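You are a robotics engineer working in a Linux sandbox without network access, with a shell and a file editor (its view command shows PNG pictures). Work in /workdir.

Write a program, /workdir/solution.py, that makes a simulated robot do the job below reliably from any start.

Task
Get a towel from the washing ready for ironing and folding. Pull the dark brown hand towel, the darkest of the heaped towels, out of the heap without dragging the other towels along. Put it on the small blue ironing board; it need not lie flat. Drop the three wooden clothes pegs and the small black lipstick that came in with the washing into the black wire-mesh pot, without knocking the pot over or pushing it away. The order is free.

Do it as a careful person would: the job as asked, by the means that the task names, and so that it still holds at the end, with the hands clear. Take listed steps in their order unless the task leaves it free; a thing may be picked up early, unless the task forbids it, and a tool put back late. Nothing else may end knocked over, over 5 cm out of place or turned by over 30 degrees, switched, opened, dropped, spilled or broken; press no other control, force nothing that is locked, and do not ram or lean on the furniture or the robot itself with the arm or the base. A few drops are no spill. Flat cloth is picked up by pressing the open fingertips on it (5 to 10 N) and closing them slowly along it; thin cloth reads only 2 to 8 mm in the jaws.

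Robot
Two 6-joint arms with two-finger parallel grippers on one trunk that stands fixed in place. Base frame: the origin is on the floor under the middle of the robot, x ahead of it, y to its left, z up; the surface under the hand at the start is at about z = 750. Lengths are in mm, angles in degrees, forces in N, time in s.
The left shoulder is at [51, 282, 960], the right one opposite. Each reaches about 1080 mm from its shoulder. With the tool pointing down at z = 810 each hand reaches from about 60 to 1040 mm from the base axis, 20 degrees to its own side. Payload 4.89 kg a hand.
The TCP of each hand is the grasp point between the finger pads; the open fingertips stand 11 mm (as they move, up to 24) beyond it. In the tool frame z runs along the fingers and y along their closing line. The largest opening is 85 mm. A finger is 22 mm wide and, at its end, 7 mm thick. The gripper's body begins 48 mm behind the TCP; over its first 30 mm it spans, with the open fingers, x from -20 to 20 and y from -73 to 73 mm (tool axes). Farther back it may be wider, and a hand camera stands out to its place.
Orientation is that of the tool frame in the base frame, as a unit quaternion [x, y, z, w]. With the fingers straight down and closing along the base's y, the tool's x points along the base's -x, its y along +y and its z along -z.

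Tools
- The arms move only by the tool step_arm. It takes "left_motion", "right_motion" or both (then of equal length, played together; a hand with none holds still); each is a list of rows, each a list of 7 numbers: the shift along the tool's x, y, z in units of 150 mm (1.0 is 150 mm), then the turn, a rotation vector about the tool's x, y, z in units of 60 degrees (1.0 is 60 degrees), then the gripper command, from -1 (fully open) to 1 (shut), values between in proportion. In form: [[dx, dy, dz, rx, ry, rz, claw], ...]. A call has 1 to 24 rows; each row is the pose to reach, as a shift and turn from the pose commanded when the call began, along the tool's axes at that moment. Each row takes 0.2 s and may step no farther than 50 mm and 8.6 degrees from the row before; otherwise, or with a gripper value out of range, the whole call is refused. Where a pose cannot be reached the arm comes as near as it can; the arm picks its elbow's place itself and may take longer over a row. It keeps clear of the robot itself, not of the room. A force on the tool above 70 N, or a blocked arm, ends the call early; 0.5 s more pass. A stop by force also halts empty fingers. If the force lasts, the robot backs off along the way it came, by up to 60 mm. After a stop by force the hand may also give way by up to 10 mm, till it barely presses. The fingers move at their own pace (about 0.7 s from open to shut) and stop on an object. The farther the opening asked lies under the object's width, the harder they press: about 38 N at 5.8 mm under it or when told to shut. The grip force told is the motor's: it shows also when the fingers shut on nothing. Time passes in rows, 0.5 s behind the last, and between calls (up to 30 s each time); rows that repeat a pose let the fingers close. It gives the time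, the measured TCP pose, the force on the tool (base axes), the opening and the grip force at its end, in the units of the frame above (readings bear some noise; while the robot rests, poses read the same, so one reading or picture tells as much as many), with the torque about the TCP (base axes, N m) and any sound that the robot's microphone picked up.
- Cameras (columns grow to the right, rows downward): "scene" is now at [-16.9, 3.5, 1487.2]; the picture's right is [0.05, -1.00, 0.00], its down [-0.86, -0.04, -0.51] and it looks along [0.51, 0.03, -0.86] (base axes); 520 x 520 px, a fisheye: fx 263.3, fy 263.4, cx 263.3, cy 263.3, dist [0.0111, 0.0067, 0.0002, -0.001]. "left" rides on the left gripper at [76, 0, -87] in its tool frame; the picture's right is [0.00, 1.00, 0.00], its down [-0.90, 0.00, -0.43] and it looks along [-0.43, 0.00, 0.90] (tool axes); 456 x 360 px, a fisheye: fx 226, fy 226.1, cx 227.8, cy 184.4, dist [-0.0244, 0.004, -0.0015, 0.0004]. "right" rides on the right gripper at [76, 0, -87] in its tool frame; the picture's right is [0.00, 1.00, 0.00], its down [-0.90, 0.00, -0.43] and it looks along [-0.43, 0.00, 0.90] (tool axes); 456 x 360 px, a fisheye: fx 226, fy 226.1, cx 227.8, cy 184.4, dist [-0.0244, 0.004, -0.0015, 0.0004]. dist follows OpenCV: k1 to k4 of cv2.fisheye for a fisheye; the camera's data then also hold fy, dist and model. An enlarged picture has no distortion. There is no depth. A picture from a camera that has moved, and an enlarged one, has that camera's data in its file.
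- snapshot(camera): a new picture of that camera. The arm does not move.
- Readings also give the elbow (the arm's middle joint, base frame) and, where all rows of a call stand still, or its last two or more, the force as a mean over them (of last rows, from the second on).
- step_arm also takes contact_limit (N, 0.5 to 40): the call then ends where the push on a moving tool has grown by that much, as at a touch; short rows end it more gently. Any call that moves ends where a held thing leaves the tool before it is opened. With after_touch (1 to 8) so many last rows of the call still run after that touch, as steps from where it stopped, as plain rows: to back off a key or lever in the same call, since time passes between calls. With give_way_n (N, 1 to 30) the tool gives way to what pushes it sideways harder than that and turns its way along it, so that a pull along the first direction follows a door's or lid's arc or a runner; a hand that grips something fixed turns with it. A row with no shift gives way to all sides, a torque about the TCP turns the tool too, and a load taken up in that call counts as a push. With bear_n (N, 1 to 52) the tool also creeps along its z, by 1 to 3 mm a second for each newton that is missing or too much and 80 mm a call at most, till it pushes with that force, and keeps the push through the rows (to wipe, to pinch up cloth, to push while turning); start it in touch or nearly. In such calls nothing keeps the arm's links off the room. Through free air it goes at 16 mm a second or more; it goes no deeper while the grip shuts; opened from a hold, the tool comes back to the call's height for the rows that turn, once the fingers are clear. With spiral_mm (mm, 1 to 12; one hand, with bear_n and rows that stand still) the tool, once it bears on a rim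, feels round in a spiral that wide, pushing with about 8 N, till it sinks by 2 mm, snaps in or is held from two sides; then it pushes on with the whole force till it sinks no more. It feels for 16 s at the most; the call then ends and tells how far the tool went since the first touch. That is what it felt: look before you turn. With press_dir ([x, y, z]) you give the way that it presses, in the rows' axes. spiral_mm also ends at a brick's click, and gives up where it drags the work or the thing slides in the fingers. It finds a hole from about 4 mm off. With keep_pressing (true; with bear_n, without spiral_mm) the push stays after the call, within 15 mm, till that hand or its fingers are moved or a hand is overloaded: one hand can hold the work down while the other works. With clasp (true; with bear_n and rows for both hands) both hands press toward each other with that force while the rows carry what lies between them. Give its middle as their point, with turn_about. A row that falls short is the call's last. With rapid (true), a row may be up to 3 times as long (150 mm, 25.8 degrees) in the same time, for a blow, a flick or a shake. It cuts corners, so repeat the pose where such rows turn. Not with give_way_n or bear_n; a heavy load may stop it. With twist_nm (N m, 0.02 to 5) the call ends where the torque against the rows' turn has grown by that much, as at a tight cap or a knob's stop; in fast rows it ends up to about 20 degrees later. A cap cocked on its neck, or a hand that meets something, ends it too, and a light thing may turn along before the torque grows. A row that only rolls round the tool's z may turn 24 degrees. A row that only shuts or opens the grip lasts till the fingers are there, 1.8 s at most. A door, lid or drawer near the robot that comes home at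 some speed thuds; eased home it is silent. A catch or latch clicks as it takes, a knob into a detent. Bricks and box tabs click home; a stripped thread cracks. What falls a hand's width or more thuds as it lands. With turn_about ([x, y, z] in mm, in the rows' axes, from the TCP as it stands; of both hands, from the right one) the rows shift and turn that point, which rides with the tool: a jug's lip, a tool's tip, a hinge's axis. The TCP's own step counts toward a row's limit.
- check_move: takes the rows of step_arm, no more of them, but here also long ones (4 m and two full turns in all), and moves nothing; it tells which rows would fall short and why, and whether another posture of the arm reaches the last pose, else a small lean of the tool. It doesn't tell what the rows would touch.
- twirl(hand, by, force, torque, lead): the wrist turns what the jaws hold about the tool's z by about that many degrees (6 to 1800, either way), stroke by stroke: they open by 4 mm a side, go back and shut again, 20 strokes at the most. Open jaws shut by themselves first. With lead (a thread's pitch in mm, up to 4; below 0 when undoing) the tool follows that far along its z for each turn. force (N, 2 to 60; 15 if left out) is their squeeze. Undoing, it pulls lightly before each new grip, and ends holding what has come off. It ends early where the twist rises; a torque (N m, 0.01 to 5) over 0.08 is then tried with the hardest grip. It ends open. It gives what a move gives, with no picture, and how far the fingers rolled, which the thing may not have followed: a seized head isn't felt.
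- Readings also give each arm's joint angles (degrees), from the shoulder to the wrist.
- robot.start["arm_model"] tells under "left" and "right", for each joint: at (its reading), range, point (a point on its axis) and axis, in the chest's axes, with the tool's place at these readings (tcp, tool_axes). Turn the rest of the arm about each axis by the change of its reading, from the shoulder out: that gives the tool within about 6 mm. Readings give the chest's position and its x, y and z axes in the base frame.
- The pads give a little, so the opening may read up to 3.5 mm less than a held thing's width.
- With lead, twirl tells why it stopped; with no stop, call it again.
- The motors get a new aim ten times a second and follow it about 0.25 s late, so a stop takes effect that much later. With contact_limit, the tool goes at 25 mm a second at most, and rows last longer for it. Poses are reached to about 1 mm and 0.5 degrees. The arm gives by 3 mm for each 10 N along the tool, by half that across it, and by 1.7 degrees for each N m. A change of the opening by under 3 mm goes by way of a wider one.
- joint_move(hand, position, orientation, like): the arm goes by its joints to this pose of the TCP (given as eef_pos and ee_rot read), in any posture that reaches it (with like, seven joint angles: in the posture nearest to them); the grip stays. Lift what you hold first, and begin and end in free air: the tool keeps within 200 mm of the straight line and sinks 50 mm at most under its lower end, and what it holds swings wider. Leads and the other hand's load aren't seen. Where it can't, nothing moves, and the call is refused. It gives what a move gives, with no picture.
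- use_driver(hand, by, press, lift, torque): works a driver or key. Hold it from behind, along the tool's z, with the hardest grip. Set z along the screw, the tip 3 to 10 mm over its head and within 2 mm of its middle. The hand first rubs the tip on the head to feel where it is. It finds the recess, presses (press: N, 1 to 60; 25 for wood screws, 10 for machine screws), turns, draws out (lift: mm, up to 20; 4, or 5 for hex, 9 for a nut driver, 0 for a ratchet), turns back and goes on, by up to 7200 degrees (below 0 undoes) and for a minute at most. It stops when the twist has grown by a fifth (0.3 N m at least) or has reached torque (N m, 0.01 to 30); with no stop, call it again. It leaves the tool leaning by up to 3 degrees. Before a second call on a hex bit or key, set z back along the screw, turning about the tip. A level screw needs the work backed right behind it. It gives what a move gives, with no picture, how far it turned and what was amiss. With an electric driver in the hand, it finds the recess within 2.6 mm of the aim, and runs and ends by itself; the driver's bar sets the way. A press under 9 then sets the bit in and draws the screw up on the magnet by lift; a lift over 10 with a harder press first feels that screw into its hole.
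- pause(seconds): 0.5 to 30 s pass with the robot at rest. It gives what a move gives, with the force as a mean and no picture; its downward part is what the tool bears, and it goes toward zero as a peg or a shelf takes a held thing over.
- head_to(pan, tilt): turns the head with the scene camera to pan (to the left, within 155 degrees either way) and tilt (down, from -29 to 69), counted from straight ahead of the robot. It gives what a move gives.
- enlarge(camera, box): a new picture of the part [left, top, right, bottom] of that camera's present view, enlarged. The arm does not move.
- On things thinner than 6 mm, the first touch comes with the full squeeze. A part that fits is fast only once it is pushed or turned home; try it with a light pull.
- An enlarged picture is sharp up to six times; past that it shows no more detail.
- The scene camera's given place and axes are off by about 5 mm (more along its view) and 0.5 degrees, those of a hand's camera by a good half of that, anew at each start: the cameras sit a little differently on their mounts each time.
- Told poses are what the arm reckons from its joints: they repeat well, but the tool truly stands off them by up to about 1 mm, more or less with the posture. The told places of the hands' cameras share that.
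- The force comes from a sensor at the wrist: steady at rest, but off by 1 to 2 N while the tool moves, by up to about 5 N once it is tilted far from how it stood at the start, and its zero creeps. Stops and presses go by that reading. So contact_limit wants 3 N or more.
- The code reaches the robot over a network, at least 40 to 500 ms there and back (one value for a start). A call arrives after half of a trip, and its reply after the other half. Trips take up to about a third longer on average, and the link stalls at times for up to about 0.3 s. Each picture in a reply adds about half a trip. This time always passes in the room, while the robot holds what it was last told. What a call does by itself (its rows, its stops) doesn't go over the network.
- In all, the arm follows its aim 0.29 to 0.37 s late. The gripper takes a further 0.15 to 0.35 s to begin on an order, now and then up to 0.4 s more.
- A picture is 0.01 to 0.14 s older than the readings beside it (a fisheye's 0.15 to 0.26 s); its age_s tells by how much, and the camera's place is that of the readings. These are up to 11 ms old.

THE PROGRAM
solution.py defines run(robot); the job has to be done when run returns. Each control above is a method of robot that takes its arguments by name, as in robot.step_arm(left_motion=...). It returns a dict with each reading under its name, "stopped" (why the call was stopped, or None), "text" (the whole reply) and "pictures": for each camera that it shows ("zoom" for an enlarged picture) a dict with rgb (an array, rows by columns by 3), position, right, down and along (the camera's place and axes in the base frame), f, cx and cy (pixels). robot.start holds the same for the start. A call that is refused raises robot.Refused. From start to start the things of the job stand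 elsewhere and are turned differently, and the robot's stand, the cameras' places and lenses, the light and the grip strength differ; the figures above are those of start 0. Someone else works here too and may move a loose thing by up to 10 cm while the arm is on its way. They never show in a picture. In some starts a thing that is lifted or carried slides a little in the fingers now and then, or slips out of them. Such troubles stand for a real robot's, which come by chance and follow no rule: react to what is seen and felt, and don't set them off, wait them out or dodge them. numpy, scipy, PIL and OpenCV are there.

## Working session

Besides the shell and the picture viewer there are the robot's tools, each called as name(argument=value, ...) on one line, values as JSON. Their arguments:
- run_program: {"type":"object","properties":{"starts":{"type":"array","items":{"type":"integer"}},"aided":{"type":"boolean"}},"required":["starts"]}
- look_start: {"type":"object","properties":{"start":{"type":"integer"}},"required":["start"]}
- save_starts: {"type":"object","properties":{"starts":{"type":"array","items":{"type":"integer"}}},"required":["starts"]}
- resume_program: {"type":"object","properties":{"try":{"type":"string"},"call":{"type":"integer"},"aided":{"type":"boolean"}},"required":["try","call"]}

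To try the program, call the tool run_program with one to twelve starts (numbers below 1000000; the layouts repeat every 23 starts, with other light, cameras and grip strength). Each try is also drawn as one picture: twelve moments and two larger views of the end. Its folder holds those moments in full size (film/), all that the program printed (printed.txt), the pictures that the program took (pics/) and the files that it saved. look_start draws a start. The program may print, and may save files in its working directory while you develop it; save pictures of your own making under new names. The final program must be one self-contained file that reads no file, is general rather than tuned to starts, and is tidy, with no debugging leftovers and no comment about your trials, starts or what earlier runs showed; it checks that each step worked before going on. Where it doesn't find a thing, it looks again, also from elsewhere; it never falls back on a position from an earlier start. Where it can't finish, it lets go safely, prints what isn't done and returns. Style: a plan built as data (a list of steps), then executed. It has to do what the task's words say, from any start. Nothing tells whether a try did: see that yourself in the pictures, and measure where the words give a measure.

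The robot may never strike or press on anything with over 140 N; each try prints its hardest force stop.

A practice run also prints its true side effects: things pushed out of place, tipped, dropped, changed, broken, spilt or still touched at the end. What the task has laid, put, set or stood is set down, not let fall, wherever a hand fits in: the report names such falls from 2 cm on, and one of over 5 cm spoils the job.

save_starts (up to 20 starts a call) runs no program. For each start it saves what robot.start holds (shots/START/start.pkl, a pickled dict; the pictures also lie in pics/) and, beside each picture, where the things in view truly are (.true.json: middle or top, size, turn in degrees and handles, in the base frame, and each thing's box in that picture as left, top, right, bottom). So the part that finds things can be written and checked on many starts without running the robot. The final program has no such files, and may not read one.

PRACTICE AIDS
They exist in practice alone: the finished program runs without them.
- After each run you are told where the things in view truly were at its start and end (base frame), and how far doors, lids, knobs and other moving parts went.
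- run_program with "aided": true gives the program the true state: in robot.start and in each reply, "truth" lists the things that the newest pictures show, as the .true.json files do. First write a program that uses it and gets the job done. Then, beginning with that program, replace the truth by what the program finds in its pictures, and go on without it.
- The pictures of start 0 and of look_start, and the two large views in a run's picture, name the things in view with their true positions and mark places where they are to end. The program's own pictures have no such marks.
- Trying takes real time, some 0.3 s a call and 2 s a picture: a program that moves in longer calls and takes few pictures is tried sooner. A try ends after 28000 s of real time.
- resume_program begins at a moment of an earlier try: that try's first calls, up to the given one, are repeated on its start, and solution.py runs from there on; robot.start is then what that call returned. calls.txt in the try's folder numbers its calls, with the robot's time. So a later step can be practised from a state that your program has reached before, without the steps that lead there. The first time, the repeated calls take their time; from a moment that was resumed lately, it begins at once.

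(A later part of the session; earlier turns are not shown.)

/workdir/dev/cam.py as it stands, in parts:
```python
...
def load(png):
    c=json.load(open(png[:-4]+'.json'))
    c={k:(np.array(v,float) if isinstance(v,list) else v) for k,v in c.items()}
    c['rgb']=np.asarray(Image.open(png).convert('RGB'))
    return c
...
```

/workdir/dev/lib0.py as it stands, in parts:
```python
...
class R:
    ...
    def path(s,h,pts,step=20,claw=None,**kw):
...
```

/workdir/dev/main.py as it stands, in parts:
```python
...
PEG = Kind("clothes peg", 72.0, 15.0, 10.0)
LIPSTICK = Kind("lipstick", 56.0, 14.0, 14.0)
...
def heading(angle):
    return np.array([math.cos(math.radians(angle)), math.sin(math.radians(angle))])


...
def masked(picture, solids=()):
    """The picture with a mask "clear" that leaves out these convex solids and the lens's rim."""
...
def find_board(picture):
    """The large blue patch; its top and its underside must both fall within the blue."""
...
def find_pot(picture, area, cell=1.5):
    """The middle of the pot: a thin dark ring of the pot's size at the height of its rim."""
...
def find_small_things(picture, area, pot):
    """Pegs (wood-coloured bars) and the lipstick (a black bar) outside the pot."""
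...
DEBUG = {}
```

View /workdir/v/m.png

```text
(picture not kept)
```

```bash
cd /workdir; ls . dev runs; cat > dev/t3.py <<'E'
import sys,time; sys.path.insert(0,'dev')
from main import *
import pickle, json
def truth_of(s):
    T=json.load(open(f'shots/{s}/pics/000_scene.true.json'))['things']
    return T
def small_truth(T):
    out=[]
    for t in T:
        if t['name']=='clothes peg':
            out.append((PEG,np.array(t['centre'][:2])-3.7*heading(t['yaw']+90),t['yaw']))
        if t['name']=='black lipstick': out.append((LIPSTICK,np.array(t['centre'][:2]),t['yaw']))
    return out
def second(score,best,cell=1.5):
    s=score.copy(); r=int(25/cell); s[max(0,best[0]-r):best[0]+r,max(0,best[1]-r):best[1]+r]=0; return s.max()
def check(pic,T,tag):
    t0=time.time()
    b=find_board(pic)
    top=np.array([t['top'] for t in T if 'board' in t['name'] and 'top' in t][0][:2])
    pot=find_pot(pic,b.counter); sc,best=DEBUG['pot']
    tp=np.array([t['centre'][:2] for t in T if 'pot' in t['name']][0])
    DEBUG['bars']=[]
    th=find_small_things(pic,b.counter,pot if pot is not None else tp)
    st=small_truth(T); errs=[]
    for k,xy,yaw in st:
        c=[u for u in th if u.kind==k and np.linalg.norm(u.xy-xy)<30]
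        if c:
            u=min(c,key=lambda u:np.linalg.norm(u.xy-xy)); th=[w for w in th if w is not u]
            errs.append(f'{np.linalg.norm(u.xy-xy):.0f}/{(u.angle-yaw+90)%180-90:.0f}/{u.score:.2f}')
        else: errs.append('MISS '+k.name+str(xy.round()))
    print(tag,'board',(b.low-top+[150,200]).round(),(b.high-top-[150,300]).round(),'pot',None if pot is None else (pot-tp).round(),f'{sc[best]:.2f} {second(sc,best):.2f}',errs,'FALSE' if th else '',[(u.kind.name,u.xy.round(),round(u.score,2)) for u in th],f'{time.time()-t0:.1f}s')
    if any('MISS' in e for e in errs): print('     ',DEBUG['bars'])
    return b
if __name__=='__main__':
    for r in ['006_start0','006_start4','006_start7']:
        D=pickle.load(open(f'runs/{r}/data.pkl','rb'))
        check(masked(D[1]['pic']),D[0]['truth'],r+' zoom')
    for s in range(40):
        d=pickle.load(open(f'shots/{s}/start.pkl','rb'))
        check(masked(d['pictures']['scene']),truth_of(s),s)
E
python3 dev/t3.py 2>&1 | cut -c1-260
```

```text
.:
dev
pics
runs
shots
solution.py
start0
tab.py
v

dev:
cam.py
dshow.py
e1.py
e2.py
e3.py
e4.py
lib0.py
main.py
mont.py
motion0.py
t1.py
t2.py

runs:
003_start0
004_start0
005_start0
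005_start1
005_start23
006_start0
006_start4
006_start7
006_start0 zoom board [-5. -2.] [-8. -8.] pot [-6. -2.] 0.77 0.51 ['5/-2/0.87', '6/2/0.91', '2/0/0.81', '5/1/0.92'] FALSE [('lipstick', array([656., 487.]), 0.65), ('lipstick', array([ 519., -425.]), 0.63)] 0.8s
006_start4 zoom board [-8.  0.] [-12. -15.] pot [-2. -6.] 0.74 0.51 ['1/-1/0.90', '1/-1/0.82', '4/-2/0.90', '6/-2/0.94'] FALSE [('lipstick', array([ 296., -372.]), 0.8), ('lipstick', array([659., 531.]), 0.66), ('lipstick', array([ 462., -371.]), 0.61), ('lips
006_start7 zoom board [2. 2.] [2. 0.] pot [9. 8.] 0.82 0.48 ['11/0/0.81', '11/1/0.85', '5/-1/0.90', '8/1/0.94'] FALSE [('clothes peg', array([502., 204.]), 0.44), ('lipstick', array([724., 550.]), 0.72), ('lipstick', array([ 568., -370.]), 0.69), ('lipstick', 
0 board [-5. -2.] [ 2. -8.] pot [-2.  0.] 0.75 0.41 ['1/-0/0.84', '2/2/0.82', 'MISS clothes peg[585.  62.]', '2/-0/0.85'] FALSE [('lipstick', array([ 284., -426.]), 0.7), ('lipstick', array([ 253., -398.]), 0.61), ('lipstick', array([ 252., -319.]), 0.61)] 0.8
      [('clothes peg', [550.0, -145.0], 47, 0.84, 65, np.float64(1.0)), ('clothes peg', [403.0, 140.0], -40, 0.82, 62, np.float64(0.99)), ('clothes peg', [592.0, 66.0], 20, 0.58, 54, np.float64(1.0)), ('lipstick', [396.0, -8.0], -62, 0.85, 55, np.float64(1.0))
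1 board [ 5. 12.] [18. 12.] pot [ 6. 20.] 0.62 0.38 ['MISS clothes peg[ 528. -242.]', '14/0/0.81', 'MISS clothes peg[567. -91.]', '21/-0/0.81'] FALSE [('lipstick', array([ 558., -413.]), 0.6), ('lipstick', array([ 330., -412.]), 0.58)] 0.8s
      [('clothes peg', [467.0, 142.0], 69, 0.81, 63, np.float64(0.99)), ('clothes peg', [527.0, -231.0], 11, 0.59, 54, np.float64(1.0)), ('clothes peg', [569.0, -74.0], -23, 0.53, 52, np.float64(1.0)), ('lipstick', [595.0, 227.0], 56, 0.81, 56, np.float64(1.0)
2 board [10. -5.] [ 18. -10.] pot [12. -2.] 0.61 0.37 ['8/-0/0.78', '12/-1/0.80', 'MISS clothes peg[396. 144.]', '13/-1/0.85'] FALSE [('lipstick', array([ 289., -377.]), 0.89), ('lipstick', array([ 523., -378.]), 0.66), ('lipstick', array([ 266., -361.]), 0.65
      [('clothes peg', [587.0, 88.0], -85, 0.8, 63, np.float64(0.98)), ('clothes peg', [389.0, -145.0], 42, 0.78, 60, np.float64(1.0)), ('clothes peg', [414.0, 147.0], 30, 0.61, 57, np.float64(1.0)), ('lipstick', [289.0, -377.0], 0, 0.89, 62, np.float64(0.83))
3 board [ 0. 15.] [12. 10.] pot [ 4. 16.] 0.65 0.42 ['17/2/0.76', 'MISS clothes peg[469. 135.]', '14/0/0.85', '16/1/0.92'] FALSE [('lipstick', array([1076., -322.]), 0.71), ('lipstick', array([1056.,  590.]), 0.55)] 0.8s
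      [('clothes peg', [483.0, 263.0], -69, 0.85, 67, np.float64(0.95)), ('clothes peg', [720.0, -35.0], -60, 0.76, 59, np.float64(0.99)), ('clothes peg', [467.0, 147.0], 17, 0.59, 54, np.float64(1.0)), ('lipstick', [502.0, 93.0], -89, 0.92, 52, np.float64(1.0
4 board [-10.   0.] [ -5. -10.] pot [-2. -4.] 0.63 0.34 ['3/-1/0.80', 'MISS clothes peg[581.  90.]', '2/-1/0.80', '3/-1/0.83'] FALSE [('lipstick', array([ 509., -371.]), 0.64)] 0.7s
      [('clothes peg', [383.0, 123.0], 72, 0.8, 62, np.float64(1.0)), ('clothes peg', [524.0, 190.0], 75, 0.8, 65, np.float64(0.96)), ('clothes peg', [587.0, 93.0], 23, 0.53, 51, np.float64(1.0)), ('lipstick', [579.0, 333.0], 85, 0.83, 53, np.float64(1.0)), ('
5 board [2. 2.] [12.  0.] pot [4. 5.] 0.71 0.38 ['MISS clothes peg[409.  -4.]', '8/-1/0.84', '8/-0/0.71', '10/-1/0.89'] FALSE [('lipstick', array([671., 548.]), 0.67), ('lipstick', array([ 260., -350.]), 0.57), ('lipstick', array([ 258., -285.]), 0.48)] 0.8s
      [('clothes peg', [539.0, -18.0], 77, 0.84, 63, np.float64(0.99)), ('clothes peg', [608.0, -19.0], -71, 0.71, 61, np.float64(1.0)), ('clothes peg', [407.0, -3.0], 19, 0.61, 53, np.float64(1.0)), ('lipstick', [644.0, 222.0], 82, 0.89, 52, np.float64(1.0)),
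6 board [2. 0.] [15.  0.] pot [7. 9.] 0.75 0.43 ['7/1/0.86', 'MISS clothes peg[719.  14.]', 'MISS clothes peg[ 548. -140.]', '11/-1/0.79'] FALSE [('lipstick', array([1062.,  484.]), 0.88), ('lipstick', array([774., 501.]), 0.69), ('lipstick', array([ 613., -42
      [('clothes peg', [612.0, 39.0], -74, 0.86, 67, np.float64(0.97)), ('clothes peg', [542.0, -130.0], -31, 0.61, 54, np.float64(1.0)), ('clothes peg', [713.0, 19.0], 8, 0.51, 50, np.float64(1.0)), ('lipstick', [1062.0, 484.0], 21, 0.88, 54, np.float64(0.92)
7 board [2. 2.] [8. 0.] pot [10. 11.] 0.62 0.42 ['16/-1/0.66', '15/1/0.67', '9/0/0.80', '12/2/0.83'] FALSE [('clothes peg', array([500., 204.]), 0.41), ('lipstick', array([725., 552.]), 0.67), ('lipstick', array([ 569., -369.]), 0.65), ('lipstick', array([ 332
8 board [-5. -8.] [  0. -15.] pot [ 0. -5.] 0.66 0.34 ['4/-1/0.78', '4/-1/0.77', '6/0/0.81', '4/2/0.81'] FALSE [('lipstick', array([ 393., -430.]), 0.5)] 0.8s
9 board [ 2. -2.] [20. -2.] pot [8. 4.] 0.64 0.40 ['8/-1/0.78', '9/-2/0.84', '10/-2/0.82', '9/-1/0.89'] FALSE [('lipstick', array([ 418., -375.]), 0.79), ('lipstick', array([ 282., -375.]), 0.77), ('lipstick', array([ 930., -303.]), 0.7), ('lipstick', array([ 
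10 board [8. 8.] [10.  0.] pot [6. 5.] 0.76 0.41 ['12/-0/0.86', '5/1/0.72', 'MISS clothes peg[567. -32.]', '11/-2/0.74'] FALSE [('lipstick', array([671., 549.]), 0.64), ('lipstick', array([ 303., -366.]), 0.5), ('lipstick', array([ 529., -364.]), 0.48), ('lips
      [('clothes peg', [432.0, 65.0], -72, 0.86, 64, np.float64(0.99)), ('clothes peg', [561.0, 68.0], 39, 0.72, 59, np.float64(1.0)), ('clothes peg', [565.0, -24.0], 0, 0.46, 46, np.float64(1.0)), ('lipstick', [615.0, 265.0], 72, 0.74, 55, np.float64(1.0)), (
11 board [-18.  10.] [-8.  0.] pot [-6.  8.] 0.64 0.40 ['12/-1/0.74', 'MISS clothes peg[642.  39.]', 'MISS clothes peg[ 557. -138.]', '10/-0/0.77'] FALSE [('lipstick', array([906., 476.]), 0.87), ('lipstick', array([ 590., -314.]), 0.76)] 0.8s
      [('clothes peg', [493.0, -20.0], 45, 0.74, 59, np.float64(1.0)), ('clothes peg', [627.0, 50.0], -23, 0.61, 54, np.float64(1.0)), ('clothes peg', [556.0, -130.0], -10, 0.46, 53, np.float64(1.0)), ('lipstick', [1026.0, 556.0], 41, 0.88, 61, np.float64(0.0)
12 board [-2. -8.] [ 10. -12.] pot [ 6. -5.] 0.70 0.39 ['MISS clothes peg[ 545. -209.]', '8/-1/0.80', '6/1/0.85', '8/1/0.84'] FALSE [('lipstick', array([ 406., -329.]), 0.89), ('lipstick', array([954., 515.]), 0.84), ('lipstick', array([670., 586.]), 0.65)] 0.
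      [('clothes peg', [510.0, 307.0], -26, 0.85, 65, np.float64(0.98)), ('clothes peg', [532.0, 61.0], -46, 0.8, 63, np.float64(1.0)), ('lipstick', [406.0, -329.0], 1, 0.89, 66, np.float64(1.0)), ('lipstick', [511.0, -330.0], -2, 0.87, 69, np.float64(1.0)), (
13 board [ 10. -10.] [25. -8.] pot [ 6. -0.] 0.64 0.42 ['18/1/0.67', '11/2/0.81', '12/-0/0.83', '8/1/0.87'] FALSE [('lipstick', array([1088., -321.]), 0.73), ('lipstick', array([1016., -308.]), 0.71), ('lipstick', array([ 383., -434.]), 0.68), ('lipstick', arr
14 board [0. 5.] [10.  0.] pot [4. 8.] 0.61 0.38 ['9/-1/0.85', '10/2/0.74', '6/2/0.73', '8/-1/0.76'] FALSE [('lipstick', array([770., 604.]), 0.64), ('lipstick', array([ 617., -318.]), 0.56)] 0.7s
15 board [12. 18.] [25. 20.] pot [18. 30.] 0.59 0.44 ['MISS clothes peg[661.  40.]', 'MISS clothes peg[422. 150.]', 'MISS clothes peg[444. 281.]', '28/1/0.87'] FALSE [('lipstick', array([ 578., -357.]), 0.71), ('lipstick', array([734., 574.]), 0.7), ('lipstick
      [('clothes peg', [442.0, 175.0], 27, 0.59, 54, np.float64(1.0)), ('clothes peg', [464.0, 308.0], 24, 0.58, 57, np.float64(1.0)), ('clothes peg', [685.0, 65.0], 19, 0.55, 53, np.float64(1.0)), ('lipstick', [444.0, 409.0], -31, 0.87, 51, np.float64(1.0)), 
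16 board [ 2. -5.] [ 10. -12.] pot [ 4. -6.] 0.63 0.39 ['8/-1/0.83', '7/-1/0.79', '13/1/0.73', '8/1/0.76'] FALSE [('lipstick', array([ 965., -329.]), 0.73), ('lipstick', array([ 354., -429.]), 0.7), ('lipstick', array([1002., -342.]), 0.61), ('lipstick', array
17 board [-15.   0.] [-12.  -8.] pot [-6.  4.] 0.65 0.35 ['13/0/0.75', '8/0/0.83', '3/1/0.67', '6/-0/0.89'] FALSE [('lipstick', array([ 343., -422.]), 0.91), ('lipstick', array([ 410., -422.]), 0.8), ('lipstick', array([ 549., -421.]), 0.69), ('lipstick', arra
18 board [-10.   8.] [-2. -5.] pot None 0.55 0.36 ['MISS clothes peg[598. 210.]', 'MISS clothes peg[571. 111.]', 'MISS clothes peg[477.  67.]', '11/1/0.83'] FALSE [('lipstick', array([672., 597.]), 0.63), ('lipstick', array([ 343., -309.]), 0.52)] 0.7s
      [('clothes peg', [594.0, 212.0], 38, 0.62, 56, np.float64(1.0)), ('clothes peg', [470.0, 72.0], 21, 0.57, 52, np.float64(1.0)), ('clothes peg', [581.0, 122.0], 20, 0.52, 52, np.float64(1.0)), ('lipstick', [541.0, 423.0], -6, 0.83, 53, np.float64(1.0)), (
19 board [0. 0.] [15.  2.] pot [-0.  8.] 0.73 0.38 ['MISS clothes peg[587. -78.]', '8/-0/0.87', 'MISS clothes peg[ 419. -139.]', '7/1/0.62'] FALSE [('lipstick', array([ 256., -270.]), 0.73), ('lipstick', array([667., 551.]), 0.68), ('lipstick', array([ 257., -
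      [('clothes peg', [407.0, 150.0], 63, 0.87, 67, np.float64(1.0)), ('clothes peg', [410.0, -134.0], -6, 0.56, 51, np.float64(1.0)), ('clothes peg', [601.0, -75.0], -15, 0.43, 48, np.float64(1.0)), ('lipstick', [256.0, -270.0], 89, 0.73, 60, np.float64(1.0)
20 board [-8.  5.] [ 5. -2.] pot [0. 4.] 0.70 0.35 ['MISS clothes peg[512. -77.]', '7/-1/0.85', '8/1/0.70', '7/-0/0.83'] FALSE [('lipstick', array([ 606., -318.]), 0.89), ('lipstick', array([ 526., -317.]), 0.75), ('lipstick', array([767., 594.]), 0.73)] 0.7s
      [('clothes peg', [630.0, 37.0], 73, 0.85, 65, np.float64(0.97)), ('clothes peg', [690.0, 232.0], -13, 0.7, 60, np.float64(1.0)), ('clothes peg', [507.0, -72.0], 13, 0.65, 55, np.float64(1.0)), ('lipstick', [606.0, -318.0], -1, 0.89, 67, np.float64(1.0)),
21 board [ 5. -8.] [ 18. -12.] pot [ 8. -4.] 0.70 0.38 ['15/-0/0.67', 'MISS clothes peg[616.  82.]', '15/1/0.74', '9/-0/0.82'] FALSE [('lipstick', array([ 311., -412.]), 0.74)] 0.7s
      [('clothes peg', [570.0, 162.0], -11, 0.74, 62, np.float64(1.0)), ('clothes peg', [451.0, -302.0], -63, 0.67, 60, np.float64(1.0)), ('clothes peg', [637.0, 79.0], 13, 0.48, 49, np.float64(1.0)), ('lipstick', [354.0, -431.0], 1, 0.89, 71, np.float64(0.92)
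22 board [-10.  15.] [-5.  8.] pot [-9.  9.] 0.67 0.36 ['11/2/0.79', 'MISS clothes peg[514. 270.]', 'MISS clothes peg[540. -70.]', '15/0/0.87'] FALSE [('lipstick', array([ 298., -326.]), 0.58)] 0.7s
      [('clothes peg', [517.0, 184.0], -34, 0.79, 62, np.float64(1.0)), ('clothes peg', [510.0, 270.0], -67, 0.56, 43, np.float64(0.96)), ('clothes peg', [525.0, -58.0], 4, 0.53, 50, np.float64(1.0)), ('lipstick', [580.0, 239.0], -85, 0.87, 52, np.float64(1.0)
23 board [0. 2.] [ 2. -2.] pot [4. 5.] 0.74 0.38 ['7/-1/0.83', '5/0/0.89', '13/1/0.65', '5/-1/0.86'] FALSE [('lipstick', array([ 443., -420.]), 0.79), ('lipstick', array([ 508., -421.]), 0.68), ('lipstick', array([667., 498.]), 0.67), ('lipstick', array([ 258.
24 board [-10.  -5.] [10. -5.] pot [0. 2.] 0.74 0.41 ['MISS clothes peg[ 528. -242.]', '3/0/0.86', 'MISS clothes peg[567. -91.]', '3/-0/0.90'] FALSE [('lipstick', array([716., 492.]), 0.63)] 0.7s
      [('clothes peg', [461.0, 127.0], 69, 0.86, 65, np.float64(0.99)), ('clothes peg', [522.0, -245.0], 9, 0.75, 57, np.float64(1.0)), ('clothes peg', [556.0, -87.0], -24, 0.53, 47, np.float64(1.0)), ('lipstick', [350.0, -428.0], 0, 0.93, 70, np.float64(0.94)
25 board [ 0. -5.] [18. -2.] pot [12.  5.] 0.75 0.45 ['3/-0/0.84', '9/-1/0.83', '13/1/0.71', '11/-1/0.92'] FALSE [('lipstick', array([ 256., -332.]), 0.66), ('lipstick', array([ 256., -282.]), 0.65), ('lipstick', array([676., 548.]), 0.63)] 0.7s
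26 board [-10.  -8.] [ -8. -20.] pot [ -6. -16.] 0.59 0.41 ['9/2/0.74', 'MISS clothes peg[469. 135.]', '13/-0/0.82', '9/-0/0.93'] FALSE [('lipstick', array([995., 362.]), 0.84), ('lipstick', array([ 602., -380.]), 0.82), ('lipstick', array([ 394., -379.]), 0.7
      [('clothes peg', [477.0, 238.0], -69, 0.82, 62, np.float64(0.99)), ('clothes peg', [709.0, -58.0], -60, 0.74, 61, np.float64(1.0)), ('clothes peg', [457.0, 124.0], 17, 0.53, 50, np.float64(1.0)), ('lipstick', [494.0, 70.0], 90, 0.93, 53, np.float64(1.0))
27 board [-5. -2.] [ 2. -8.] pot [ 0. -2.] 0.63 0.37 ['3/-1/0.84', 'MISS clothes peg[581.  90.]', '2/-0/0.83', '4/0/0.85'] FALSE [('lipstick', array([ 252., -337.]), 0.58), ('lipstick', array([ 514., -377.]), 0.43)] 0.7s
      [('clothes peg', [385.0, 120.0], 72, 0.84, 65, np.float64(1.0)), ('clothes peg', [527.0, 189.0], 76, 0.83, 65, np.float64(0.96)), ('clothes peg', [593.0, 93.0], 23, 0.53, 52, np.float64(1.0)), ('lipstick', [583.0, 337.0], 86, 0.85, 51, np.float64(1.0)), 
28 board [-5. -8.] [  0. -18.] pot [  4. -10.] 0.71 0.40 ['MISS clothes peg[409.  -4.]', '1/-1/0.81', '5/0/0.74', '8/-1/0.90'] FALSE [('lipstick', array([ 963., -326.]), 0.78), ('lipstick', array([ 509., -377.]), 0.71), ('lipstick', array([ 912., -311.]), 0.7)
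      [('clothes peg', [534.0, -25.0], 77, 0.81, 62, np.float64(1.0)), ('clothes peg', [600.0, -28.0], -71, 0.74, 60, np.float64(1.0)), ('clothes peg', [402.0, -10.0], 19, 0.62, 52, np.float64(1.0)), ('lipstick', [639.0, 208.0], 82, 0.9, 53, np.float64(1.0)), 
29 board [-5.  5.] [5. 0.] pot [-0.  6.] 0.71 0.41 ['6/1/0.84', 'MISS clothes peg[719.  15.]', 'MISS clothes peg[ 548. -140.]', '8/-0/0.90'] FALSE [('lipstick', array([766., 496.]), 0.68), ('lipstick', array([ 352., -404.]), 0.6)] 0.7s
      [('clothes peg', [607.0, 39.0], -74, 0.84, 65, np.float64(0.97)), ('clothes peg', [539.0, -130.0], -31, 0.6, 57, np.float64(1.0)), ('clothes peg', [708.0, 20.0], 9, 0.49, 49, np.float64(1.0)), ('lipstick', [701.0, 202.0], 59, 0.9, 56, np.float64(1.0)), (
30 board [0. 5.] [15.  0.] pot [ 4. 10.] 0.56 0.39 ['24/-31/0.52', '12/1/0.73', 'MISS clothes peg[ 455. -135.]', '12/2/0.81'] FALSE [('lipstick', array([ 560., -369.]), 0.87), ('lipstick', array([ 351., -369.]), 0.65)] 0.7s
      [('clothes peg', [487.0, 214.0], 0, 0.73, 61, np.float64(0.69)), ('clothes peg', [460.0, -123.0], -70, 0.73, 56, np.float64(0.99)), ('clothes peg', [506.0, 190.0], 3, 0.65, 58, np.float64(0.74)), ('clothes peg', [496.0, 203.0], -25, 0.52, 80, np.float64(
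31 board [-8.  5.] [-2. -5.] pot [-5.  2.] 0.67 0.39 ['6/0/0.83', '6/0/0.84', '3/1/0.85', '7/1/0.87'] FALSE [('lipstick', array([1038.,  243.]), 0.87), ('lipstick', array([ 611., -419.]), 0.65), ('lipstick', array([ 392., -420.]), 0.56)] 0.7s
32 board [-8.  5.] [-5.  0.] pot [-0.  7.] 0.61 0.39 ['7/-0/0.82', '6/-1/0.81', '5/-1/0.78', '7/-0/0.88'] FALSE [('lipstick', array([ 248., -274.]), 0.6), ('lipstick', array([ 251., -355.]), 0.54)] 0.7s
33 board [  0. -10.] [ 18. -10.] pot None 0.48 0.37 ['9/1/0.79', '8/1/0.72', 'MISS clothes peg[567. -32.]', '5/0/0.83'] FALSE [('lipstick', array([ 257., -365.]), 0.76), ('lipstick', array([ 255., -294.]), 0.58), ('lipstick', array([ 520., -384.]), 0.48)] 0.7s
      [('clothes peg', [425.0, 52.0], -71, 0.79, 61, np.float64(0.99)), ('clothes peg', [557.0, 57.0], 39, 0.72, 59, np.float64(1.0)), ('clothes peg', [562.0, -37.0], 0, 0.45, 44, np.float64(1.0)), ('lipstick', [610.0, 259.0], 74, 0.83, 52, np.float64(1.0)), (
34 board [-8.  0.] [ 8. -5.] pot [3. 4.] 0.72 0.41 ['1/0/0.79', 'MISS clothes peg[642.  39.]', 'MISS clothes peg[ 557. -138.]', '9/-1/0.80']  [] 0.7s
      [('clothes peg', [502.0, -26.0], 46, 0.79, 62, np.float64(1.0)), ('clothes peg', [635.0, 45.0], -22, 0.54, 49, np.float64(1.0)), ('lipstick', [401.0, -324.0], 0, 0.94, 70, np.float64(0.98)), ('lipstick', [452.0, -324.0], 0, 0.91, 70, np.float64(1.0)), ('
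35 board [-18.   8.] [-15.  -5.] pot [-8.  2.] 0.61 0.35 ['MISS clothes peg[ 545. -209.]', '5/0/0.74', '8/-0/0.81', '6/1/0.80']  [] 0.7s
      [('clothes peg', [498.0, 316.0], -27, 0.81, 63, np.float64(0.98)), ('clothes peg', [522.0, 69.0], -45, 0.74, 59, np.float64(1.0)), ('lipstick', [392.0, 287.0], -70, 0.8, 50, np.float64(1.0)), ('lipstick', [488.0, -317.0], 0, 0.77, 71, np.float64(1.0)), (
36 board [-20.   5.] [-25. -12.] pot [-10.  -4.] 0.72 0.37 ['16/-1/0.74', '14/-0/0.80', '12/-1/0.79', '11/0/0.89'] FALSE [('lipstick', array([750., 482.]), 0.7), ('lipstick', array([ 597., -418.]), 0.7), ('lipstick', array([1038., -348.]), 0.69)] 0.7s
37 board [-15.   8.] [  0. -35.] pot [-4.  6.] 0.70 0.38 ['9/-2/0.84', '11/2/0.77', '10/1/0.78', '8/-1/0.83'] FALSE [('lipstick', array([ 555., -313.]), 0.81), ('lipstick', array([ 598., -314.]), 0.74), ('lipstick', array([763., 597.]), 0.67)] 0.7s
38 board [-5. -8.] [ -2. -18.] pot [-0. -9.] 0.71 0.39 ['MISS clothes peg[661.  40.]', 'MISS clothes peg[422. 150.]', 'MISS clothes peg[444. 281.]', '7/-0/0.89'] FALSE [('lipstick', array([716., 529.]), 0.67), ('lipstick', array([ 455., -379.]), 0.62), ('lipst
      [('clothes peg', [454.0, 278.0], 23, 0.6, 56, np.float64(1.0)), ('clothes peg', [431.0, 148.0], 26, 0.57, 54, np.float64(1.0)), ('clothes peg', [667.0, 35.0], 18, 0.56, 57, np.float64(1.0)), ('lipstick', [434.0, 376.0], -32, 0.89, 51, np.float64(1.0)), (
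39 board [5. 0.] [18. -2.] pot [2. 2.] 0.73 0.38 ['5/-1/0.85', '5/1/0.81', '12/0/0.73', '9/3/0.90'] FALSE [('lipstick', array([716., 494.]), 0.64), ('lipstick', array([ 312., -402.]), 0.54)] 0.7s
```

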